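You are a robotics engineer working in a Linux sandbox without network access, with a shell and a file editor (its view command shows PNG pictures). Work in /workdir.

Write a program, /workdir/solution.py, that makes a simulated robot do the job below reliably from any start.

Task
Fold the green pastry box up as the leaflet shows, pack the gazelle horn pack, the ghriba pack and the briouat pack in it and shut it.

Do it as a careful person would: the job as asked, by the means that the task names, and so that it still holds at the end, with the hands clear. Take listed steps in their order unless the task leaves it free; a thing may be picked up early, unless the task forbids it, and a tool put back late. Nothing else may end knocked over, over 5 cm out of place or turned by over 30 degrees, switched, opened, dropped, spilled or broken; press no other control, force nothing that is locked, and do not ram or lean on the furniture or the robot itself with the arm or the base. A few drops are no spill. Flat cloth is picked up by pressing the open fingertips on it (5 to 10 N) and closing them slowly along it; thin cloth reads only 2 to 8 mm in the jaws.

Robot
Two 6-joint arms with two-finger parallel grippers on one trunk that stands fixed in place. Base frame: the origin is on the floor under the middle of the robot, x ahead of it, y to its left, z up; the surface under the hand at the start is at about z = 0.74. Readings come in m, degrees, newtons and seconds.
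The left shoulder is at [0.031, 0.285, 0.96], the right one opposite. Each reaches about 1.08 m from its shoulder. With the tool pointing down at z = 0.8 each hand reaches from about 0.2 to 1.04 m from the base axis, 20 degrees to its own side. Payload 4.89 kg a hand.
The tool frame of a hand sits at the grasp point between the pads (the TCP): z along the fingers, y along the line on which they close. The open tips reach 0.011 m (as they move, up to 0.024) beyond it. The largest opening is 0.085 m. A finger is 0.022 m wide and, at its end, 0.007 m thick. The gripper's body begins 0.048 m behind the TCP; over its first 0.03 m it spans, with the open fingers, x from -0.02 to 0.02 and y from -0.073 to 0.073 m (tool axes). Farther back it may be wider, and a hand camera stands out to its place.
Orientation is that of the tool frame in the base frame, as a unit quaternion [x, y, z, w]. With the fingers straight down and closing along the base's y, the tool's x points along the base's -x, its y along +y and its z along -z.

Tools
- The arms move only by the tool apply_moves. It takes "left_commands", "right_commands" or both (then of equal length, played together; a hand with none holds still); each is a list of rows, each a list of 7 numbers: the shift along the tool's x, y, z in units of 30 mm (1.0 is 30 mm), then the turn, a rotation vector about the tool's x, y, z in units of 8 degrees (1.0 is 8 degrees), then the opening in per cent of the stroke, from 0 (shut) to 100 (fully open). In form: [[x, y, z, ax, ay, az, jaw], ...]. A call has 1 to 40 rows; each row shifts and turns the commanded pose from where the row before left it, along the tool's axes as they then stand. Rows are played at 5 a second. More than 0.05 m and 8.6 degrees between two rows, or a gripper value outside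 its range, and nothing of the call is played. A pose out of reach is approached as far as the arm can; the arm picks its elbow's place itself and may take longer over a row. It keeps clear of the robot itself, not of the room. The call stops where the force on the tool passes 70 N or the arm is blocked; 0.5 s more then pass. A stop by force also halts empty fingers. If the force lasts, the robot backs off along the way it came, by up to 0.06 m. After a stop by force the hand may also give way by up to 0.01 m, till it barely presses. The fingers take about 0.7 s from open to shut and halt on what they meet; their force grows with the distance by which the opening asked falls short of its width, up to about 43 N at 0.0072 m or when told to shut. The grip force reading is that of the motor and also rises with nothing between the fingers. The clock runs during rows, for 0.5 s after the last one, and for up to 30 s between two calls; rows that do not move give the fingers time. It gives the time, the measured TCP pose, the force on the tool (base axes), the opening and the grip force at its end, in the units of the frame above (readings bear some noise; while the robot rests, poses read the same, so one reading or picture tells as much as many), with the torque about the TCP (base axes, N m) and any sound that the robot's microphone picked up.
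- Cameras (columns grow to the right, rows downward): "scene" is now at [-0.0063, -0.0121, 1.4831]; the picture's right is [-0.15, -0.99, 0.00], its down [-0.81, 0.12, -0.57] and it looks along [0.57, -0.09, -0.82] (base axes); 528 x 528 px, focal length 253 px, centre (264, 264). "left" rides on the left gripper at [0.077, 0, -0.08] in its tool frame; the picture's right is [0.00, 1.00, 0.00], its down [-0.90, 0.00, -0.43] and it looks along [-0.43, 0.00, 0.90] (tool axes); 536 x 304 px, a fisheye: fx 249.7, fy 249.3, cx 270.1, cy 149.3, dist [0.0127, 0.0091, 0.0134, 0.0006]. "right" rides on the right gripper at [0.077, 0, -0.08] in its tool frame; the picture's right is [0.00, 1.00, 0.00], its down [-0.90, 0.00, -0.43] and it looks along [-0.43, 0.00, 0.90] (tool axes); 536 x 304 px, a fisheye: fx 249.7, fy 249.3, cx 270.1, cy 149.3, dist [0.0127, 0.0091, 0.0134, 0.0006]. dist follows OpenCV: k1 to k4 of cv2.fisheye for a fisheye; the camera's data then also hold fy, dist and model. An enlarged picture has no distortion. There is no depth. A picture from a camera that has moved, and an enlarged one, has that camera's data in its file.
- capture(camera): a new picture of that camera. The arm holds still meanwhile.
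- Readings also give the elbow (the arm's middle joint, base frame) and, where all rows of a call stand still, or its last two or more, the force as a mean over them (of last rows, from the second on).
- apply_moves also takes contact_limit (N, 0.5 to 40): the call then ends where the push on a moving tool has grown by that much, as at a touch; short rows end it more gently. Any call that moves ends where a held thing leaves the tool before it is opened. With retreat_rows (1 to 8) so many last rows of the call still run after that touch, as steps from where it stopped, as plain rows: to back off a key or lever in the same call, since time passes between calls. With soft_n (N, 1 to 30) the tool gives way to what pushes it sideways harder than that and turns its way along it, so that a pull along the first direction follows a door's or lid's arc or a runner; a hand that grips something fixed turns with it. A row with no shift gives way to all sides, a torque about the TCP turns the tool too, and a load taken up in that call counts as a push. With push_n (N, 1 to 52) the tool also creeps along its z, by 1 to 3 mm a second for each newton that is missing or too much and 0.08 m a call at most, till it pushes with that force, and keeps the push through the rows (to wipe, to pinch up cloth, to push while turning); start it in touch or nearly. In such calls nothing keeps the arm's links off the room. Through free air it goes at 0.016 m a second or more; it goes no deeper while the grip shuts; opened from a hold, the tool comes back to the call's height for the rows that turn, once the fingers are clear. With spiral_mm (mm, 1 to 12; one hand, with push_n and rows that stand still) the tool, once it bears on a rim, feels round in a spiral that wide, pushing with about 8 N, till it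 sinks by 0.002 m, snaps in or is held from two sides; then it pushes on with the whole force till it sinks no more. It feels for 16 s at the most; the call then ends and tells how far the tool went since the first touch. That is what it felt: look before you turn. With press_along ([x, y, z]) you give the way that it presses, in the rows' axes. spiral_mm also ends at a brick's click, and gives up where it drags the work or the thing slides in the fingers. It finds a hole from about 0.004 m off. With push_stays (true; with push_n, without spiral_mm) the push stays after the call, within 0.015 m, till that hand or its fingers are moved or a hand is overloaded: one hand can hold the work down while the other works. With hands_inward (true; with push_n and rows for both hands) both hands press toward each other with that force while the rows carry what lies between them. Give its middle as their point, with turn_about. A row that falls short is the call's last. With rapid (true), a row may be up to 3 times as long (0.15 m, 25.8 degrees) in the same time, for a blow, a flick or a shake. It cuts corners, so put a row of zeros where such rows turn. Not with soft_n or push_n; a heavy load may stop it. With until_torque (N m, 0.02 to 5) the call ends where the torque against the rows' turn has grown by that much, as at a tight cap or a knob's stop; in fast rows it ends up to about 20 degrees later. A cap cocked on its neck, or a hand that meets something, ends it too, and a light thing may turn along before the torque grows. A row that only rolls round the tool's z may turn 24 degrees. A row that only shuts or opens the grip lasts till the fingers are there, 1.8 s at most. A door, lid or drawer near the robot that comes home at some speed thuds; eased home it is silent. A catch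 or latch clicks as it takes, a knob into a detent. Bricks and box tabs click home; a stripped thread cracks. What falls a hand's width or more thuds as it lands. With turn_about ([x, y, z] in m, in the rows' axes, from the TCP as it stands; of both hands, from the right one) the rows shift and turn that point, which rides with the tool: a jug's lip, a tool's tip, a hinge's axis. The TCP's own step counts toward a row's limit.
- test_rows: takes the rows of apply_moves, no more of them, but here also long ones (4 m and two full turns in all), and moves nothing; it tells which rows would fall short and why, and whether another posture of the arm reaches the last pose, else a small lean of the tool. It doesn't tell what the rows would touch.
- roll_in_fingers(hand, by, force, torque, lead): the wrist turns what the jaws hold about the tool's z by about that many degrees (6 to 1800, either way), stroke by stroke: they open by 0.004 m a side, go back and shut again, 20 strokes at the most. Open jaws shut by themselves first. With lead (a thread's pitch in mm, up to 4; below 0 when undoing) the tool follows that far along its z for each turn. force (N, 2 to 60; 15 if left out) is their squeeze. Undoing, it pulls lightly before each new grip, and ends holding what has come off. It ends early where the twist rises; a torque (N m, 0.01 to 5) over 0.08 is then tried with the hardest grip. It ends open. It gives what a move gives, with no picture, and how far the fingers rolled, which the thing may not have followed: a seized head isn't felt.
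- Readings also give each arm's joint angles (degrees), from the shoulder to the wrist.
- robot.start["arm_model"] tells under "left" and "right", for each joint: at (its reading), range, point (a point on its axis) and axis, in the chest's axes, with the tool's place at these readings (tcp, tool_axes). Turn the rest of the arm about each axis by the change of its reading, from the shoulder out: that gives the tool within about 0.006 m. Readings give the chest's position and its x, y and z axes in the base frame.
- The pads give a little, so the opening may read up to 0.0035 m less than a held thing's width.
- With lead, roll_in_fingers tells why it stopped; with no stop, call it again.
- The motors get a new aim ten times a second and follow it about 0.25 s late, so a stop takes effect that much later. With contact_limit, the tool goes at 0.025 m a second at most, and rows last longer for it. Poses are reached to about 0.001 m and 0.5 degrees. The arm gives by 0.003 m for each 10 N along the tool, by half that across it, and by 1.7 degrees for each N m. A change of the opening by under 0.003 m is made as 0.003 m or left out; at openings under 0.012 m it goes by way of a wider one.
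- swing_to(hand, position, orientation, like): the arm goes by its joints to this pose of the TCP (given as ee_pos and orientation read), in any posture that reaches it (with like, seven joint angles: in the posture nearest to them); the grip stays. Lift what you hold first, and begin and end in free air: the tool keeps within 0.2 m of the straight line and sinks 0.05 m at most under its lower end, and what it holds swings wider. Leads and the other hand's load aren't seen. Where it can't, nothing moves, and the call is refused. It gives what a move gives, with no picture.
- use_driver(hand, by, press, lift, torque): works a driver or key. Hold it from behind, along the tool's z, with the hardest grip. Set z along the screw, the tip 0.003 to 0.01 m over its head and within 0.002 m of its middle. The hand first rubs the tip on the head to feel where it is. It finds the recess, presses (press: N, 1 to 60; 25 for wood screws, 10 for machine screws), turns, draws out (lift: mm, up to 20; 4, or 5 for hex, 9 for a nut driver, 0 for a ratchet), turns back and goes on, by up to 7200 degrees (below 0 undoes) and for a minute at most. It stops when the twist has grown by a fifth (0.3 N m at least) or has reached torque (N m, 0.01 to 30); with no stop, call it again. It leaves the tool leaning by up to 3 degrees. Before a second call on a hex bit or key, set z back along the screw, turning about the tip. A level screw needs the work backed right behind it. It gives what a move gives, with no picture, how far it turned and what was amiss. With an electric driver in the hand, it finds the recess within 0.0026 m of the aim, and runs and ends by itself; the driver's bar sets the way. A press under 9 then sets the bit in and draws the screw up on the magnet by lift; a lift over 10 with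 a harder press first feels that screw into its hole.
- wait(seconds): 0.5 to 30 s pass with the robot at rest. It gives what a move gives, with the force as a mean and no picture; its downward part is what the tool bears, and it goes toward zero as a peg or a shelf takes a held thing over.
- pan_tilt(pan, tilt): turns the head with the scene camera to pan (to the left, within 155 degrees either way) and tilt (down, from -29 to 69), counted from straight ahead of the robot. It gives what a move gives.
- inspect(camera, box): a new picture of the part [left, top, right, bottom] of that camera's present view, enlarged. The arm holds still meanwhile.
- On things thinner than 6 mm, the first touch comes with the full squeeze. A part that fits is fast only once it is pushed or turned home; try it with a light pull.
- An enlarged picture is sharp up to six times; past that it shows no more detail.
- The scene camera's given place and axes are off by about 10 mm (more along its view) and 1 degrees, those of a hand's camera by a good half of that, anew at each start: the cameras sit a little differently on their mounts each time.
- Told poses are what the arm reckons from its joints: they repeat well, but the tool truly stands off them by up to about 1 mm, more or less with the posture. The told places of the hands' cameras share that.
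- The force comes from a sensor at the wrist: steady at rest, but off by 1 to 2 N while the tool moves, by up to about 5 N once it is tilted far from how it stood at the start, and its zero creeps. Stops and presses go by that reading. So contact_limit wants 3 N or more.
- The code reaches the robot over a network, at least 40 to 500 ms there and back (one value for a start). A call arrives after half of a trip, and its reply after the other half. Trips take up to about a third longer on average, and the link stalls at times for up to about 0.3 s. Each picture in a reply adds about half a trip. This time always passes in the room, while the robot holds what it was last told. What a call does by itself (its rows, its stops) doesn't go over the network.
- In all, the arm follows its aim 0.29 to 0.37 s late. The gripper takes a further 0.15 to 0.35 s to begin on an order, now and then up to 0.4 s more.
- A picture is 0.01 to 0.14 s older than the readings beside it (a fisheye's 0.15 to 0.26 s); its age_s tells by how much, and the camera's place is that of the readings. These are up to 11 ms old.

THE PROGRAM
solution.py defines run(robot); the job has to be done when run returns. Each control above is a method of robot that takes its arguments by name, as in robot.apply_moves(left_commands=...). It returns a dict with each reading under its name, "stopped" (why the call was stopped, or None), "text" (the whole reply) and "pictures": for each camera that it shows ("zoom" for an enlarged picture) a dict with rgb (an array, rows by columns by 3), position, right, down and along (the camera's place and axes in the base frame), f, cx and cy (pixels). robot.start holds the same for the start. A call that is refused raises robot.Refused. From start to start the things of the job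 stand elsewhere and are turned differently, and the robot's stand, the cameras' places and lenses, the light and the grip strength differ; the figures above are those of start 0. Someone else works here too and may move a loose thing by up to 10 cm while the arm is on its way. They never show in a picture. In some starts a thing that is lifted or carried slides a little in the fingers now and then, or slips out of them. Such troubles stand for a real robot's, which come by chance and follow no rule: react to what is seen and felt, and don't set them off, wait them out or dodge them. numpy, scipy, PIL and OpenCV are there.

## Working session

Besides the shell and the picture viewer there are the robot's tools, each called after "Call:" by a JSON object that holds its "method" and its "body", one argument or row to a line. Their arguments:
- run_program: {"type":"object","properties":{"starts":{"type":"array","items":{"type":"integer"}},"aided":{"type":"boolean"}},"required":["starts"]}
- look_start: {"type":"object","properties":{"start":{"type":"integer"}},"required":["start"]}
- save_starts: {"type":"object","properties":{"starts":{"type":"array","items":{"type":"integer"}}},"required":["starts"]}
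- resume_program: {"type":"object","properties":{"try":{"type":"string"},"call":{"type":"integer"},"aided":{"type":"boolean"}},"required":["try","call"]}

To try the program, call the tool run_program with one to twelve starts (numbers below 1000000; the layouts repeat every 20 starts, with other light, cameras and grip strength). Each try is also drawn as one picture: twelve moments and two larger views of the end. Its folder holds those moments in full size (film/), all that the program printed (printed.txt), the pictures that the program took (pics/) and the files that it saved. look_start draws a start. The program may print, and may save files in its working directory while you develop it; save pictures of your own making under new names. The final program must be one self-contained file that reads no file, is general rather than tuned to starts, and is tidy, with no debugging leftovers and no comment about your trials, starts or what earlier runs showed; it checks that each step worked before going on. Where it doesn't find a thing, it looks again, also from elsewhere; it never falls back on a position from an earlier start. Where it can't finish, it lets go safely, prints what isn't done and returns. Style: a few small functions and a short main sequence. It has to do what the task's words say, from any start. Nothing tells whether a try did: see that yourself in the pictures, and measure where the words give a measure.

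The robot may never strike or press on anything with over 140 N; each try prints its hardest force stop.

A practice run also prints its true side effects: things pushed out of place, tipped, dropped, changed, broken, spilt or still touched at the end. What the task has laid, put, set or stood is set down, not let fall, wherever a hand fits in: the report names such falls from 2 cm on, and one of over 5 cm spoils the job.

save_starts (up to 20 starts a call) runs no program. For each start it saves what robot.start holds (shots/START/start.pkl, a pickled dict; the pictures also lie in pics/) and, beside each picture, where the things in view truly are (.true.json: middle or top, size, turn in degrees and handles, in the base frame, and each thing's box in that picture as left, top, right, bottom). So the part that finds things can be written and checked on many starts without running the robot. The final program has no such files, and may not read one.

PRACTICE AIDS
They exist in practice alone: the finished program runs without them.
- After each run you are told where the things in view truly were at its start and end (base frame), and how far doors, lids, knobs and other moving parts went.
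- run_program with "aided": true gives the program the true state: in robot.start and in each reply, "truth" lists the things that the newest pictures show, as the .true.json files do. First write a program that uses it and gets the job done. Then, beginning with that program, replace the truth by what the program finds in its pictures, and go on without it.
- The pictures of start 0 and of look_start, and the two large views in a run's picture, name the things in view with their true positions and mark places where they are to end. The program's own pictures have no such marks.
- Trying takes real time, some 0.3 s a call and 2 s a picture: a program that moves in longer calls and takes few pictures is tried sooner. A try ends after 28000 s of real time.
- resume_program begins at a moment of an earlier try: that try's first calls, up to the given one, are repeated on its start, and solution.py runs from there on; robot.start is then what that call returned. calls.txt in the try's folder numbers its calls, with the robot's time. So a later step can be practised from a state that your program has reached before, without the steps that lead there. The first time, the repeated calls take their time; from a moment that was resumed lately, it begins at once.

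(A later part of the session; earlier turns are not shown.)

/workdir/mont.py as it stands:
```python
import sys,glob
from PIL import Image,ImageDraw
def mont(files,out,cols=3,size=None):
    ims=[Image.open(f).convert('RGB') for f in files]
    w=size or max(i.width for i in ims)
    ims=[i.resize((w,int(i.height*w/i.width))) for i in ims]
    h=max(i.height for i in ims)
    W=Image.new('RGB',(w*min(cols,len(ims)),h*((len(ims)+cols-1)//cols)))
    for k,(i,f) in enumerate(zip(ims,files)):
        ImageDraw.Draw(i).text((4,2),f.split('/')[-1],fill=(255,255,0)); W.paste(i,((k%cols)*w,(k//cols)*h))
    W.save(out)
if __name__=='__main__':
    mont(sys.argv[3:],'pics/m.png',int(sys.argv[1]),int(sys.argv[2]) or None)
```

```bash
cd /workdir; cat core.py; cat dev.py
```

```text
import numpy as np
from scipy.spatial.transform import Rotation

HANDS = ('left', 'right')
SIDE = {'left': 1, 'right': -1}
UP = np.array([0., 0., 1.])


def rot(axis, degrees):
    axis = np.eye(3)['xyz'.index(axis)] if isinstance(axis, str) else np.asarray(axis, float)
    return Rotation.from_rotvec(axis * np.radians(degrees)).as_matrix()


def heading(degrees):
    return np.array([np.cos(np.radians(degrees)), np.sin(np.radians(degrees)), 0.])


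def bearing(v):
    return np.degrees(np.arctan2(v[1], v[0]))


def wrap(degrees):
    return (degrees + 180) % 360 - 180


def attitude(camera, lean=0, toward=0):
    """Fingers down, the hand camera on the side `camera`, the wrist leant over to the side `toward`."""
    x = heading(camera)
    return rot(heading(toward + 90), lean) @ np.column_stack([x, np.cross(-UP, x), -UP])


def finger_length(gap):
    return np.sqrt(57.15 ** 2 - (gap / 2 - 6.2) ** 2) - 32.8


class Pose:
    def __init__(self, p, R, gap):
        self.p, self.R, self.gap = np.array(p, float), R, gap

    def moved(self, shift):
        return Pose(self.p + shift, self.R, self.gap)

    def with_gap(self, gap):
        return Pose(self.p, self.R, gap)


class Frame:
    def __init__(self, x, y, yaw, z=740.):
        self.o, self.yaw, self.R = np.array([x, y, z], float), yaw, rot('z', yaw)

    def point(self, p):
        return self.o + self.R @ np.asarray(p, float)

    def local(self, p):
        return self.R.T @ (p - self.o)

    def pose(self, p, R, gap=0, at=(0, 0, 0)):
        R = self.R @ R
        return Pose(self.point(p) - R @ (np.array(at) + [0, 0, finger_length(gap)]), R, gap)


class Trouble(Exception):
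    pass


class Arms:
    def __init__(self, robot):
        self.robot, self.reply, self.aim, self.clicks = robot, robot.start, {}, 0
        for hand in HANDS:
            self.aim[hand] = self.measured(hand)

    def measured(self, hand):
        r = self.reply
        return Pose(np.array(r[hand + '_ee_pos']) * 1000, Rotation.from_quat(r[hand + '_orientation']).as_matrix(),
                    min(85., r[hand + '_grip_width'] * 1000))

    def tip(self, hand, at=(0, 0, 0)):
        m = self.measured(hand)
        return m.p + m.R @ (np.array(at) + [0, 0, finger_length(m.gap)])

    def force(self, hand):
        return np.array(self.reply[hand + '_ft_force'])

    def rows(self, hand, path, step, turn):
        at, rows = self.aim[hand], []
        for goal in path:
            spin = Rotation.from_matrix(at.R.T @ goal.R).as_rotvec(degrees=True)
            n = int(max(np.linalg.norm(goal.p - at.p) / step, np.linalg.norm(spin) / turn) - 1e-6) + 1
            for i in range(n):
                R = at.R @ Rotation.from_rotvec(spin * i / n, degrees=True).as_matrix()
                row = [*(R.T @ (goal.p - at.p) / n / 30), *(spin / n / 8), np.clip(goal.gap / .85, 0, 100)]
                rows.append([float(v) for v in row])
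            at = goal
        return rows

    def move(self, paths, step=40, turn=8, **options):
        rows = {hand: self.rows(hand, path, step, turn) for hand, path in paths.items()}
        count = max(map(len, rows.values()))
        for r in rows.values():
            r += [[0.] * 6 + r[-1][6:]] * (count - len(r))
        for i in range(0, count, 40):
            self.reply = self.robot.apply_moves(**{h + '_commands': r[i:i + 40] for h, r in rows.items()}, **options)
            self.clicks += sum(line.count('click') for line in self.reply['text'].split('\n') if line.startswith('heard'))
            short = 'out of reach' in self.reply['text']
            if self.reply['stopped'] or short:
                break
        for hand, path in paths.items():
            if self.reply['stopped'] or short or 'push_n' in options:
                self.aim[hand] = self.measured(hand).with_gap(path[-1].gap)
            else:
                self.aim[hand] = path[-1]
        if short or (self.reply['stopped'] and 'contact_limit' not in options):
            raise Trouble(self.reply['stopped'] or [l for l in self.reply['text'].split('\n') if 'out of reach' in l][0])
        return bool(self.reply['stopped'])

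    def go(self, hand, *path, **options):
        return self.move({hand: path}, **options)

    def shift(self, hand, by, **options):
        return self.go(hand, self.aim[hand].moved(np.asarray(by, float)), **options)

    def jaws(self, hand, gap):
        self.go(hand, self.aim[hand].with_gap(gap))
        return self.measured(hand).gap

    def feel(self, hand, way, newtons=3.5, step=2):
        return self.shift(hand, way, step=step, contact_limit=newtons)

    def split(self, hand, pose):
        """A pose's lean (as a rotation vector) and its turn, counted from the camera facing the arm's foot."""
        z = -pose.R[:, 2]
        axis = np.cross(UP, z)
        lean = axis / max(np.linalg.norm(axis), 1e-9) * np.arccos(np.clip(z[2], -1, 1))
        camera = bearing(Rotation.from_rotvec(-lean).apply(pose.R[:, 0]))
        home = bearing(np.array([60, 420 if hand == 'left' else -420, 0]) - pose.p - 242 * z) + (-12 if hand == 'right' else 12)
        return lean, home + wrap(camera - home) + (360 if home < 0 else 0)

    def route(self, hand, goal, height):
        """Up, over at `height` (of the TCP) while turning the way that the wrist allows, and down."""
        start = self.aim[hand]
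        (l0, c0), (l1, c1) = self.split(hand, start), self.split(hand, goal)
        a, b = start.p.copy(), goal.p.copy()
        a[2], b[2] = max(a[2], height), max(b[2], height)
        n = int(max(np.linalg.norm(b - a) / 45, np.hypot(c1 - c0, np.degrees(np.linalg.norm(l1 - l0))) / 7.5)) + 1
        path = [Pose(a, start.R, start.gap)]
        for t in np.arange(1, n + 1) / n:
            R = Rotation.from_rotvec(l0 + t * (l1 - l0)).as_matrix() @ attitude(c0 + t * (c1 - c0))
            path.append(Pose(a + t * (b - a), R, goal.gap))
        return path + [goal]

    def travel(self, height, **goals):
        self.move({hand: self.route(hand, goal, height) for hand, goal in goals.items()}, step=46, turn=8.4)
        off = {hand: [goal] for hand, goal in goals.items() if self.settle(hand, goal) > 1}
        if off:
            self.move(off)

    def settle(self, hand, goal=None):
        """In free air: take the measured pose as the aim; gives its distance from `goal`."""
        goal, now = goal or self.aim[hand], self.measured(hand)
        self.aim[hand] = now.with_gap(goal.gap)
        return np.linalg.norm(now.p - goal.p) + 2 * np.degrees(Rotation.from_matrix(now.R.T @ goal.R).magnitude())

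    def press(self, hand, way, newtons, rows=8, **options):
        at = self.aim[hand]
        self.go(hand, *[at] * rows, push_n=newtons, press_along=list(at.R.T @ way), **options)

    def withdraw(self, hand, by, gap=None):
        at = self.aim[hand].moved(np.asarray(by, float))
        at = at if gap is None else at.with_gap(gap)
        try:
            self.go(hand, at, step=20)
        except Trouble:
            self.go(hand, at, step=20)
        self.settle(hand)

    def park(self, *hands):
        self.travel(930, **{h: Pose((500, 430 * SIDE[h], 930), attitude(180), self.aim[h].gap) for h in hands})
import builtins,os,pickle,json,traceback,numpy as np
from PIL import Image
from core import *
np.set_printoptions(suppress=True,precision=1,linewidth=200)
_log=open('log.txt','a') if 'runs' in os.getcwd() else None
def log(*a): builtins.print(*a,file=_log,flush=True)
def proj(pic,P):
    d=P/1000-np.array(pic['position']); x,y,z=d@pic['right'],d@pic['down'],d@pic['along']
    return pic['f']*x/z+pic['cx'],pic['f']*y/z+pic['cy']
def ang(truth):
    o=[]
    for t in truth:
        n=t['name'].replace('green pastry box','').strip()
        if 'now' in t:
            if abs(t['now'])>1.5: o.append('%s=%.0f'%(''.join(w[0] for w in n.split()).upper(),t['now']))
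        elif n=='': o.append('!box(%.0f,%.0f,%.0f,%.0f,t%s)'%(*np.array(t['centre'])*1000,t['yaw'],t['tilt']))
    return ' '.join(sorted(o))
def tframe(truth):
    d={t['name'].replace('green pastry box','').strip():t for t in truth}
    c=np.array(d['']['centre'])*1000; a=d['']['yaw']; num=den=0
    for k,p in (('left inner wall',-158),('right inner wall',158),('left wall top',-151),('right wall top',151),('left outer wall',-98),('right outer wall',98)):
        if k in d:
            v=(np.array(d[k]['pivot'])*1000-c); w=np.hypot(*v[:2])**2
            if w>80**2: num+=w*wrap(bearing(v*np.sign(p))-a); den+=w
    return Frame(c[0],c[1],a+(np.clip(num/den,-.5,.5) if den else 0))
class Dev:
    def __init__(s,arms,scene=None):
        s.a=arms;s.r=arms.robot;s.n=0;s.f=None
        s.pic=scene; Dev.last=s
    def look(s,name=None,at=(0,0,30),size=230):
        if s.pic is None:
            r=s.r.capture(camera='scene'); s.pic=r['pictures']['scene']; s.f=tframe(r['truth'])
        u,v=proj(s.pic,s.f.point(at)); w=size*s.pic['f']/900
        r=s.r.inspect(camera='scene',box=[int(max(0,u-w)),int(max(0,v-w)),int(u+w),int(v+w)])
        s.truth=r.get('truth',[])
        if any(t['name']=='green pastry box' for t in s.truth): s.f=tframe(s.truth)
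        if name:
            Image.fromarray(r['pictures']['zoom']['rgb']).save('%02d_%s.png'%(s.n,name)); s.n+=1
        return s.f
    def rep(s,name,hand=None,pic=True,tool=(0,0,0),**kw):
        if pic: s.look(name,**kw)
        log('%s t=%.0f'%(name,s.a.reply['t']),*([s.f.local(s.a.tip(hand,tool)),s.f.R.T@s.a.force(hand)] if hand else []),ang(s.truth) if pic else '')
        return s.f
    def cam(s,name,hand,box=None):
        r=s.r.inspect(camera=hand,box=box) if box else s.r.capture(camera=hand)
        p=r['pictures']['zoom' if box else hand]; Image.fromarray(p['rgb']).save('%02d_%s.png'%(s.n,name)); s.n+=1
        log(name,ang(r.get('truth',[]))); return r
def guarded(fn):
    def run(robot):
        try: fn(robot)
        except Exception: log([(k,v) for k,v in Dev.last.a.reply.items() if 'force' in k or 'ee_pos' in k],'\n'.join([l.strip()[-60:] for l in traceback.format_exc().split('\n') if l.startswith('  File') and 'core.py' not in l]+traceback.format_exc().split('\n')[-2:]))
    return run
```

```bash
cd /workdir; cat steps.py; cat solution.py; cat show.sh; cat calls.sh
```

```text
from dev import *
FACE=(-11,0,0)
def mirror(s,b): return b if s>0 else 180-b
def hold(a,hand,f,p,R,newtons=30,gap=70,height=880):
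    a.travel(height,**{hand:f.pose((p[0],p[1],17),R,gap)})
    a.press(hand,-UP,newtons,11)
def let_go(a,hand,length=60):
    a.withdraw(hand,-length*a.aim[hand].R[:,2]*.5+UP*length*.5)
def against(f,hinge,out,into,radius,angle,R):
    t=np.radians(angle); out,into=np.asarray(out,float),np.asarray(into,float)
    u,n=out*np.cos(t)+into*np.sin(t),into*np.cos(t)-out*np.sin(t)
    return f.pose(hinge+radius*u-(1.5+11*abs(n@R[:,0])+6.5*abs(n@R[:,1]))*n,R)
def prise(a,hand,f,edge,side,length,newtons,angle,extra=0):
    out=f.R@heading(side); R=attitude(side)
    a.travel(830,**{hand:f.pose(np.array([*edge,6])+6*heading(side),R,0,FACE)})
    a.shift(hand,-7*UP,step=8)
    a.press(hand,-out,newtons,12)
    at=a.aim[hand]; log('preload',a.force(hand)@out,f.local(a.tip(hand,FACE)))
    a.go(hand,*[at.moved((length*np.sin(t)+1.5)*UP-(length*(1-np.cos(t))+extra)*out) for t in np.radians(np.linspace(0,angle,5)[1:])],step=45)
    held=a.force(hand)@out
    a.withdraw(hand,out*(15+length*.3))
    return held
def fold_front(a,hand,f,x,peak,lean=30):
    R=attitude(-90,lean,-90); h=np.array([x,-59,1.5])
    path=[against(f,h,(0,-1,0),UP,40,t,R) for t in np.linspace(30,peak,13)]
    a.travel(790,**{hand:path[0].moved(f.R@[0,-32,0])})
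    a.go(hand,*path,step=12)
def spin(p0,R0,centre0,centre1,turn,t,gap):
    Q=rot('z',turn*t)
    return Pose(centre0+(centre1-centre0)*t+Q@(p0-centre0),Q@R0,gap)
def carry(a,hand,f,goal,camera,x=45):
    R=attitude(camera)
    a.travel(870,**{hand:f.pose((x,-65,30),R,60)})
    a.go(hand,f.pose((x,-63,22),R,0)); a.go(hand,a.aim[hand]); at=a.aim[hand]; turn=wrap(goal.yaw-f.yaw)
    n=int(max(abs(turn)/6,np.linalg.norm(goal.o-f.o)/20))+1
    a.go(hand,*[spin(at.p,at.R,f.point((0,-4,0)),goal.o,turn,t,0) for t in np.arange(1,n+1)/n])
def drop(a,hand):
    a.jaws(hand,45); a.withdraw(hand,50*UP)
def move_pack(a,hand,t,to):
    c=np.array(t['centre'])*1000; cam=180+(t['yaw']+90-180+90)%180-90
    g=Frame(c[0],c[1],0); R=attitude(cam)
    a.travel(860,**{hand:g.pose((0,0,4),R,75)}); a.jaws(hand,40)
    a.travel(a.aim[hand].p[2]+8,**{hand:Frame(*to,0).pose((0,0,4),attitude(180),40)}); a.jaws(hand,75); a.withdraw(hand,50*UP)
def crease_back(a,f):
    hold(a,'left',f,(0,95),attitude(90,35,90),25)
    at=a.aim['right']; h=f.point((0,59,1.5)); axis=-f.R[:,0]
    grip=f.point((0,-59,1.5))-h; arm=at.p-h-grip
    P=lambda t: Pose(h+rot(axis,t)@grip+rot(axis,t*.35)@arm,rot(axis,t*.35)@at.R,0)
    a.go('right',*[P(t) for t in np.linspace(0,45,7)[1:]]); a.go('right',P(25))
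    let_go(a,'left'); a.park('left')
    a.go('right',*[P(t) for t in (15,7,0)]); drop(a,'right')
def fold_back(a,d,f,peak):
    H,W='right','left'
    hold(a,H,f,(-155,-15),attitude(180,28,180),28,50)
    h=np.array([-25,59,1.5])
    P=lambda t,r: against(f,h,(0,1,0),UP,r,t,attitude(90,np.interp(t,[70,130],[52,28]),90))
    arc=lambda r,t0,t1: [P(t,r) for t in np.linspace(t0,t1,int(abs(t1-t0)/8)+2)]
    a.travel(830,left=P(12,185).moved(f.R@[0,45,0]))
    a.go(W,*arc(185,12,80),*arc(185,80,17),step=30); a.go(W,P(17,128)); a.go(W,*arc(128,17,peak),step=30); d.rep('peak',W,size=300); a.robot.wait(seconds=25); d.rep('peak',W,size=300)
    a.go(W,*arc(128,peak,60)); a.withdraw(W,f.R@[0,60,30]); let_go(a,H); a.park(H,W)
def fold_ear(a,hand,f,s,back,wall,peak):
    e=1 if back else -1; t=np.radians(wall)
    up=np.array([0,e*np.cos(t),np.sin(t)]); into=np.array([0,-e*np.sin(t),np.cos(t)])
    h=np.array([95*s,59*e,1.5])+14*up
    def P(t,r=38):
        R=attitude(mirror(s,-80),40,mirror(s,np.interp(t,[30,130],[10,-30]))) if back else attitude(mirror(s,-105),30,mirror(s,-5))
        return against(f,h,(s,0,0),into,r,t,R)
    a.travel(860,**{hand:P(-25).moved(f.R@[50*s,0,0])})
    a.go(hand,*[P(t) for t in np.linspace(-25,peak,16)],step=15)
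    return [P(t) for t in np.linspace(peak,60,6)]+[P(60).moved(f.R@[45*s,0,15])]
def chain(ow,bend):
    a,b=np.radians([ow,ow+bend]); return np.array([57*np.cos(a)+54*np.cos(b)-111,57*np.sin(a)+54*np.sin(b)])
def prise_side(a,hand,f,s,newtons):
    side=mirror(s,0); out=f.R@heading(side); R=attitude(side)
    a.travel(850,**{hand:f.pose((216*s,0,6),R,0,FACE)})
    a.shift(hand,-7*UP,step=8)
    a.press(hand,-out,newtons,14)
    at=a.aim[hand]; log('preload',a.force(hand)@out,f.local(a.tip(hand,FACE)))
    a.go(hand,*[at.moved((u-1)*out+(z+1.5)*UP) for u,z in [chain(*q) for q in ((7,0),(15,0),(24,0),(33,0),(34,12),(34,25),(34,36),(34,48))]],step=45)
    return out
def finger(f,s,x,z,lean,gap,y=-6):
    """Pose with the inner finger's pad corner at x, z."""
    R=attitude(-90,lean,mirror(s,0)); inward=R[:,1]*(-1 if R[0,1]*s>0 else 1)
    return f.pose(np.array([x*s,y,z])-inward*gap/2,R,gap)
def dwell(a,s): a.reply=a.robot.wait(seconds=s)
def fold_front(a,d,hand,f,x,peak):
    h=np.array([x,-59,1.5])
    P=lambda t: against(f,h,(0,-1,0),UP,np.interp(t,[60,125,peak],[42,47,40]),t,attitude(-90,30,-90))
    a.travel(790,**{hand:P(28).moved(f.R@[0,-32,0])})
    a.go(hand,*[P(t) for t in np.linspace(28,peak,16)],step=12); dwell(a,25); d.rep('FW',hand)
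    a.go(hand,*[P(t) for t in np.linspace(peak,70,8)]); a.withdraw(hand,f.R@[0,-25,50])
def fold_back(a,d,f,peak):
    H,W='right','left'
    hold(a,H,f,(-155,-15),attitude(180,28,180),30,50)
    h=np.array([-40,59,1.5])
    P=lambda t,r: against(f,h,(0,1,0),UP,r,t,attitude(90,np.interp(t,[70,130],[52,28]),90))
    arc=lambda r,t0,t1: [P(t,r) for t in np.linspace(t0,t1,int(abs(t1-t0)/8)+2)]
    a.travel(830,left=P(12,185).moved(f.R@[0,45,0]))
    a.go(W,*arc(185,12,80),*arc(185,80,17),P(17,128),*arc(128,17,135),*arc(128,135,55),step=30); d.rep('b1',W,size=300)
    a.go(W,P(50,47),*arc(47,50,125),*[P(t,r) for t,r in zip(np.linspace(125,peak,5),np.linspace(47,40,5))],step=15); dwell(a,25); d.rep('peak',W,size=300)
    a.go(W,*arc(45,peak,65)); a.withdraw(W,f.R@[0,70,50]); let_go(a,H); a.park(H,W)
def fold_ear(a,hand,f,s,back,wall,peak):
    e=1 if back else -1; t=np.radians(wall)
    up=np.array([0,e*np.cos(t),np.sin(t)]); into=np.array([0,-e*np.sin(t),np.cos(t)])
    h=np.array([95*s,59*e,1.5])+14*up
    def P(t,r=38):
        R=attitude(mirror(s,-80),40,mirror(s,np.interp(t,[30,130],[10,-30]))) if back else attitude(mirror(s,-105),30,mirror(s,-5))
        return against(f,h,(s,0,0),into,r,t,R)
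    a.travel(860,**{hand:P(-42).moved(f.R@[50*s,0,0])})
    a.go(hand,*[P(t) for t in np.linspace(-42,peak,18)],step=15); dwell(a,15)
    a.go(hand,*[P(t) for t in np.linspace(peak,60,6)],P(60).moved(f.R@[45*s,0,15]))
def roll_side(a,d,f,s,H,W):
    K=dict(at=(90*s,0,40),size=130)
    hold(a,H,f,(-30*s,-6),attitude(mirror(s,180),33,mirror(s,180)),25,16); f=d.rep('h',H,pic=False)
    log('held',prise(a,W,f,(209.3*s,0),mirror(s,0),111,8,45,1)); f=d.rep('rel',W,**K)
    c=lambda t:(np.cos(np.radians(t)),np.sin(np.radians(t)))
    A=lambda t: finger(f,s,98.3+95*c(t)[0]+1.5*c(t)[1],1.5+95*c(t)[1]-1.5*c(t)[0],np.interp(t,[40,90],[45,35]),0)
    a.travel(850,**{W:A(4).moved(f.R@[45*s,0,0])})
    a.go(W,*[A(t) for t in np.linspace(4,90,10)],step=15)
    def B(t):
        x,z=97+38*c(t)[0]+3*c(t)[1],57+38*c(t)[1]-3*c(t)[0]
        return finger(f,s,x,z,np.interp(t,[90,170],[35,0]),max(0,104-x) if t>110 else 0)
    t0=90
    for t1 in (150,180,210,230,245,258):
        a.go(W,*[B(t) for t in np.linspace(t0,t1,6)[1:]],step=10); t0=t1; d.rep('B%d'%t1,W,**K); log(a.measured(W).gap,a.reply[W+'_grip_force'],[l for l in a.reply['text'].split('\n') if 'sound' in l or 'click' in l])
        if a.force(W)[2]>25: return
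    a.go(W,f.pose((95*s,-6,18),a.aim[W].R,0)); a.go(W,*[a.aim[W]]*3); d.rep('pinch',W,**K); log(a.measured(W).gap,a.reply['text'][-300:])
    a.jaws(W,35); a.withdraw(W,70*UP); a.park(W); d.rep('free',W,**K)
def snd(a): return [l for l in a.reply['text'].split('\n') if 'sound' in l or 'click' in l]
def cs(t): return np.cos(np.radians(t)),np.sin(np.radians(t))
def roll_side(a,d,f,s,H,W):
    K=dict(at=(90*s,0,40),size=130)
    hold(a,H,f,(-18*s,-6),attitude(mirror(s,180),30,mirror(s,180)),25,16)
    log('held',prise(a,W,f,(209.3*s,0),mirror(s,0),111,8,45,1)); f=d.rep('rel',W,**K)
    A=lambda t: finger(f,s,98.3+95*cs(t)[0]+1.5*cs(t)[1],1.5+95*cs(t)[1]-1.5*cs(t)[0],np.interp(t,[40,90],[45,35]),0)
    a.travel(850,**{W:A(4).moved(f.R@[45*s,0,0])})
    def B(t):
        r=np.interp(t,[180,240],[38,50])
        x,z=97+r*cs(t)[0]+3*cs(t)[1],55+r*cs(t)[1]-3*cs(t)[0]
        return finger(f,s,x,z,np.interp(t,[90,170],[35,0]),max(0,105-x) if t>110 else 0)
    a.go(W,*[A(t) for t in np.linspace(4,90,10)],*[B(t) for t in np.linspace(90,240,21)],finger(f,s,71,9,0,34),step=12); d.rep('B',W,**K)
    try: a.go(W,f.pose((93*s,-6,9),attitude(-90),20))
    except Trouble as e: log(e)
    log(snd(a))
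    try: a.go(W,f.pose((95*s,-6,9),attitude(-90),0))
    except Trouble as e: log(e)
    log(snd(a)); a.jaws(W,0); d.rep('pinch',W,**K); log(a.measured(W).gap,snd(a))
    a.jaws(W,30); a.withdraw(W,70*UP); let_go(a,H); a.park(H,W); return d.rep('free',W,**K)
def lid_point(x,s,wall=86,off=0):
    c,n=cs(wall); return np.array([x,59+s*c-off*n,1.5+s*n+off*c])
def fold_wing(a,d,f,s,H,W,peak=150):
    a.travel(1010,**{H:f.pose(lid_point(-25*s,225),attitude(mirror(s,180),15,mirror(s,180)),50)})
    a.go(H,f.pose(lid_point(-10*s,152),attitude(mirror(s,180),15,mirror(s,180)),50)); a.jaws(H,0); f=d.rep('grip',H,at=(0,30,100),size=200)
    h=lid_point(87*s,122); into=lid_point(0,0,off=1)-lid_point(0,0)
    P=lambda t: against(f,h,(s,0,0),into,30,t,attitude(mirror(s,-80),40,mirror(s,np.interp(t,[30,130],[10,-30]))))
    a.travel(900,**{W:P(-30).moved(f.R@[50*s,0,0])})
    a.go(W,*[P(t) for t in np.linspace(-30,peak,18)],step=15); dwell(a,15); d.rep('wing',W,at=(0,30,100),size=200)
    a.go(W,*[P(t) for t in np.linspace(peak,60,6)],P(60).moved(f.R@[45*s,0,15]))
    a.jaws(H,45); a.withdraw(H,-75*a.aim[H].R[:,2]); a.travel(1000,**{H:Pose((500,430*SIDE[H],1000),attitude(180),45)}); a.park(H,W); return d.rep('free',at=(0,30,100),size=200)
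def roll_side(a,d,f,s,H,W):
    K=dict(at=(90*s,0,40),size=130); out=f.R@[s,0,0]; a.clicks=0
    hold(a,H,f,(-18*s,-6),attitude(mirror(s,180),30,mirror(s,180)),32,16)
    log('held',prise(a,W,f,(209.3*s,0),mirror(s,0),111,8,45,1)); f=d.rep('rel',W,**K)
    A=lambda t: finger(f,s,98.3+95*cs(t)[0]+1.5*cs(t)[1],1.5+95*cs(t)[1]-1.5*cs(t)[0],np.interp(t,[40,90],[45,35]),0,0)
    a.travel(850,**{W:A(4).moved(f.R@[45*s,0,0])})
    def B(t):
        r=np.interp(t,[180,240],[38,50])
        x,z=97+r*cs(t)[0]+3*cs(t)[1],55+r*cs(t)[1]-3*cs(t)[0]
        return finger(f,s,x,z,np.interp(t,[90,170],[35,0]),max(0,108-x) if t>110 else 0,0)
    a.go(W,*[A(t) for t in np.linspace(4,90,10)],*[B(t) for t in np.linspace(90,240,21)],finger(f,s,73,10,0,36,0),step=12); d.rep('B',W,**K)
    a.press(W,out,10,14); d.rep('in',W,**K); log(a.clicks)
    a.press(W,out,4,5); a.settle(W); a.shift(W,-4*UP,step=2); d.rep('down',W,**K); log(a.clicks)
    a.go(W,a.aim[W].moved(-6*out),a.aim[W].moved(-6*out+62*UP),step=20); d.rep('up',W,**K); log(a.clicks)
    a.go(W,f.pose((95*s,0,62),attitude(-90),0)); a.press(W,-UP,15,12); dwell(a,10); d.rep('top',W,**K); log(a.clicks)
    a.withdraw(W,40*UP); let_go(a,H); a.park(H,W); return d.rep('free',W,**K)
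def lid_point(x,s,wall=88,off=0):
    c,n=cs(wall); return np.array([x,59+s*c-off*n,1.5+s*n+off*c])
def fold_flap(a,d,f,W,peak):
    K=dict(at=(0,30,100),size=200); s=-SIDE[W]
    h=lid_point(0,167.6)
    def P(t,r=8,gap=0):
        R=attitude(mirror(s,0),t+2*0,-90); return f.pose(h-r*R[:,2],R,gap)
    a.travel(1000,**{W:P(0,60,45)}); a.go(W,P(0,8,45)); a.jaws(W,0); d.rep('grip',W,**K)
    for t0,t1 in ((0,30),(30,60),(60,peak)):
        a.go(W,*[P(t) for t in np.linspace(t0,t1,6)[1:]]); d.rep('flap',W,**K)
    a.go(W,*[P(t) for t in np.linspace(peak,50,6)[1:]]); a.jaws(W,30); a.go(W,P(50,70,30)); a.travel(1000,**{W:Pose((500,430*SIDE[W],1000),attitude(180),45)}); a.park(W); return d.rep('free',**K)
def roll_side(a,d,f,s,H,W):
    K=dict(at=(90*s,0,40),size=130); out=f.R@[s,0,0]; a.clicks=0
    hold(a,H,f,(-18*s,-6),attitude(mirror(s,180),30,mirror(s,180)),30,16)
    log('held',prise(a,W,f,(209.3*s,0),mirror(s,0),111,8,45,1)); f=d.rep('rel',W,**K)
    A=lambda t: finger(f,s,98.3+95*cs(t)[0]+1.5*cs(t)[1],1.5+95*cs(t)[1]-1.5*cs(t)[0],np.interp(t,[40,90],[45,35]),0,0)
    a.travel(850,**{W:A(4).moved(f.R@[45*s,0,0])})
    def B(t):
        r=np.interp(t,[180,240],[38,50])
        x,z=97+r*cs(t)[0]+3*cs(t)[1],55+r*cs(t)[1]-3*cs(t)[0]
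        return finger(f,s,x,z,np.interp(t,[90,170],[35,0]),max(0,108-x) if t>110 else 0,0)
    a.go(W,*[A(t) for t in np.linspace(4,90,10)],*[B(t) for t in np.linspace(90,240,21)],finger(f,s,73,10,0,36,0),step=12); d.rep('B',W,**K)
    for k in range(4):
        try:
            if k==0: a.go(W,f.pose((93*s,0,10),attitude(-90),15),step=5); a.jaws(W,15); d.rep('pinch',W,**K); log(a.clicks,a.measured(W).gap,a.reply[W+'_grip_force'])
            a.press(W,out,8,10); d.rep('in',W,**K); log(a.clicks); break
        except Trouble as e: log(e); a.press(H,-UP,30)
    a.press(W,out,3,5); a.settle(W); a.shift(W,-4*UP,step=2); d.rep('down',W,**K); log(a.clicks)
    if a.clicks<2: raise Trouble('no click')
    a.jaws(W,28); a.withdraw(W,62*UP); let_go(a,H); a.park(H,W); return d.rep('free',W,**K)
def crease_side(a,d,f,s,W,tilt=58):
    R=attitude(mirror(s,0),20,mirror(s,180))
    a.travel(870,**{W:f.pose((58*s,-62,45),R,40)})
    a.go(W,f.pose((70*s,-60,16),R,40)); a.jaws(W,0); at=a.aim[W]
    h=f.point((98.3*s,0,1.5)); axis=f.R[:,1]*s
    P=lambda t: Pose(h+rot(axis,t)@(at.p-h),rot(axis,t)@at.R,0)
    a.go(W,*[P(t) for t in np.linspace(0,tilt,9)[1:]]); d.rep('tilt',W,size=250)
    a.go(W,*[P(t) for t in np.linspace(tilt,0,9)[1:]]); a.jaws(W,40); a.withdraw(W,-60*at.R[:,2])
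def roll_side(a,d,f,s,H,W):
    K=dict(at=(90*s,0,40),size=130); out=f.R@[s,0,0]; a.clicks=0
    crease_side(a,d,f,s,W); a.park(W); f=d.rep('rel',W,**K)
    hold(a,H,f,(-18*s,-6),attitude(mirror(s,180),30,mirror(s,180)),30,16)
    A=lambda t: finger(f,s,98.3+95*cs(t)[0]+1.5*cs(t)[1],1.5+95*cs(t)[1]-1.5*cs(t)[0],np.interp(t,[40,90],[45,35]),0,0)
    a.travel(850,**{W:A(6).moved(f.R@[45*s,0,0])})
    def B(t):
        r=np.interp(t,[180,240],[38,50])
        x,z=97+r*cs(t)[0]+3*cs(t)[1],55+r*cs(t)[1]-3*cs(t)[0]
        return finger(f,s,x,z,np.interp(t,[90,170],[35,0]),max(0,108-x) if t>110 else 0,0)
    a.go(W,*[A(t) for t in np.linspace(6,90,10)],*[B(t) for t in np.linspace(90,240,21)],finger(f,s,73,10,0,36,0),step=12); d.rep('B',W,**K)
    for k in range(4):
        try:
            if k==0: a.go(W,f.pose((93*s,0,10),attitude(-90),15),step=5); a.jaws(W,15); d.rep('pinch',W,**K); log(a.clicks,a.measured(W).gap,a.reply[W+'_grip_force'])
            a.press(W,out,8,10); d.rep('in',W,**K); log(a.clicks); break
        except Trouble as e: log(e); a.press(H,-UP,30)
    a.press(W,out,3,5); a.settle(W); a.shift(W,-4*UP,step=2); d.rep('down',W,**K); log(a.clicks)
    if a.clicks<2: raise Trouble('no click')
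    a.jaws(W,28); a.withdraw(W,62*UP); let_go(a,H); a.park(H,W); return d.rep('free',W,**K)
def roll_side(a,d,f,s,H,W):
    K=dict(at=(90*s,0,40),size=130); out=f.R@[s,0,0]; a.clicks=0
    crease_side(a,d,f,s,W); a.park(W); f=d.rep('rel',W,**K)
    hold(a,H,f,(-18*s,-6),attitude(mirror(s,180),30,mirror(s,180)),25,16)
    A=lambda t: finger(f,s,98.3+95*cs(t)[0]+1.5*cs(t)[1],1.5+95*cs(t)[1]-1.5*cs(t)[0],np.interp(t,[40,90],[45,35]),0,0)
    a.travel(850,**{W:A(6).moved(f.R@[45*s,0,0])})
    def B(t):
        r=np.interp(t,[130,180,215,240],[38,28,28,48])
        x,z=97+r*cs(t)[0]+3*cs(t)[1],55+r*cs(t)[1]-3*cs(t)[0]
        return finger(f,s,x,z,np.interp(t,[90,170],[35,0]),max(0,108-x) if t>110 else 0,0)
    a.go(W,*[A(t) for t in np.linspace(6,90,10)],*[B(t) for t in np.linspace(90,220,18)],step=12); dwell(a,12); d.rep('B',W,**K)
    a.go(W,*[B(t) for t in np.linspace(220,240,5)],finger(f,s,73,9,0,36,0),step=12); d.rep('B',W,**K)
    try: a.go(W,f.pose((94*s,0,8),attitude(-90),18),step=5)
    except Trouble as e: log(e)
    for g in (0,12,20):
        try: a.jaws(W,g)
        except Trouble as e: log(e)
    d.rep('pinch',W,**K); log(a.clicks)
    a.go(W,a.aim[W].moved(77*UP),step=15); a.jaws(W,0); a.shift(W,-22*UP); a.press(W,-UP,18,12); d.rep('top',W,**K); log(a.clicks); dwell(a,8)
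    if a.clicks<2: raise Trouble('no click')
    a.withdraw(W,40*UP); let_go(a,H); a.park(H,W); return d.rep('free',W,**K)
def lid_point(x,s,wall=90,off=0):
    c,n=cs(wall); return np.array([x,59+s*c-off*n,1.5+s*n+off*c])
def fold_flap(a,d,f,H,W,peak):
    K=dict(at=(0,30,100),size=200); s=-SIDE[W]
    hold(a,H,f,(-10*s,-20),attitude(mirror(s,180),25,mirror(s,180)),22,0,height=900); f=d.rep('h',H,**K)
    h=lid_point(40*s,167.6)
    def P(t,r=7,gap=0):
        R=attitude(mirror(s,0),t,-90); return f.pose(h-r*R[:,2],R,gap)
    a.travel(1000,**{W:P(0,60,45)}); a.go(W,P(0,7,45)); a.jaws(W,0)
    a.go(W,*[P(t) for t in np.linspace(0,peak,10)[1:]]); dwell(a,12); d.rep('flap',W,**K)
    a.go(W,*[P(t) for t in np.linspace(peak,40,5)[1:]]); a.jaws(W,30); a.go(W,P(40,70,30)); a.travel(1000,**{W:Pose((500,430*SIDE[W],1000),attitude(180),45)}); let_go(a,H); a.park(H,W); return d.rep('free',**K)
def pack(a,d,f,t,x,drop=0):
    c=np.array(t['centre'])*1000; hand='left' if c[1]>0 else 'right'
    cam=180+(t['yaw']+90-180+90)%180-90
    a.travel(860,**{hand:Frame(c[0],c[1],0).pose((0,0,9),attitude(cam,15,cam),75)}); f0=a.robot.wait(seconds=1)[hand+'_ft_force']; log('gap',a.jaws(hand,38))
    R=attitude(-90,15,-90)
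    a.travel(850,**{hand:f.pose((x,-75,85),R,38)}); log('weight',np.array(a.robot.wait(seconds=2)[hand+'_ft_force'])*10,np.array(f0)*10)
    a.go(hand,f.pose((x,4,85),R,38),f.pose((x,4,12.5+drop),R,38),step=20); d.rep('in',hand); a.jaws(hand,50)
    a.go(hand,f.pose((x,4,40),R,50),step=15)
    return hand
def spread(a,f,hand):
    R=attitude(-90,15,-90)
    a.go(hand,f.pose((0,4,40),R,0),f.pose((0,4,11),R,0),step=15); a.go(hand,*[f.pose((0,4,11),R,g) for g in (15,25,33,41)]); a.jaws(hand,30)
def leave(a,f,hand):
    R=attitude(-90,15,-90); a.go(hand,f.pose((f.local(a.tip(hand))[0],-20,90),R,a.aim[hand].gap)); a.park(hand)
def cradle(f,s,fold,flap,x=0,r=31,back=26,gap=None):
    """Rear finger on the lid `back` from the flap's crease, front finger on the flap."""
    yz=lambda t: np.array([0,-np.sin(np.radians(t)),np.cos(np.radians(t))])
    corner=np.array([x,59,54.5])+114.6*yz(fold)
    rear=corner-back*yz(fold)+1.5*yz(fold-90); front=corner+r*yz(fold+flap)+1.5*yz(fold+flap-90)
    v=front-rear; lean=np.degrees(np.arctan2(-v[2],-v[1]))
    return rear,front,lean
def two(f,s,rear,front):
    v=front-rear; lean=np.degrees(np.arctan2(-v[2],-v[1]))
    return f.pose((rear+front)/2,attitude(mirror(s,0),lean,-90),np.linalg.norm(v))
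import sys; sys.path.insert(0,'/workdir')
from steps import *
@guarded
def run(robot):
    a=Arms(robot); d=Dev(a); f=d.look()
    f=fold_flap(a,d,f,'left','right',70)
    T={t['name'].split()[0]:t for t in robot.capture(camera='scene')['truth'] if 'pack' in t['name']}
    h=pack(a,d,f,T['gazelle'],43); leave(a,f,h); f=d.look()
    h=pack(a,d,f,T['ghriba'],-43); spread(a,f,h); leave(a,f,h); f=d.rep('spread')
    h=pack(a,d,f,T['briouat'],0,6); leave(a,f,h); f=d.rep('packed')
    for t in d.truth:
        if 'pack' in t['name']: log(t['name'],f.local(np.array(t['centre'])*1000),t['yaw'],t.get('tilt'))
rm -f /workdir/pics/m.png; d=$(ls -d /workdir/runs/* | tail -1); echo $d; cat $d/log.txt | cut -c1-${W:-220}; tail -5 $d/printed.txt; python3 /workdir/mont.py ${1:-4} ${2:-400} $(ls -tr $d/*.png | grep -v film) 2>/dev/null
sed -n "${2:-1},${3:-999}p" runs/$1*/calls.txt | awk '{printf "%s:%.0f%s ", $1,$2,substr($4,1,1)} END {print ""}'
```

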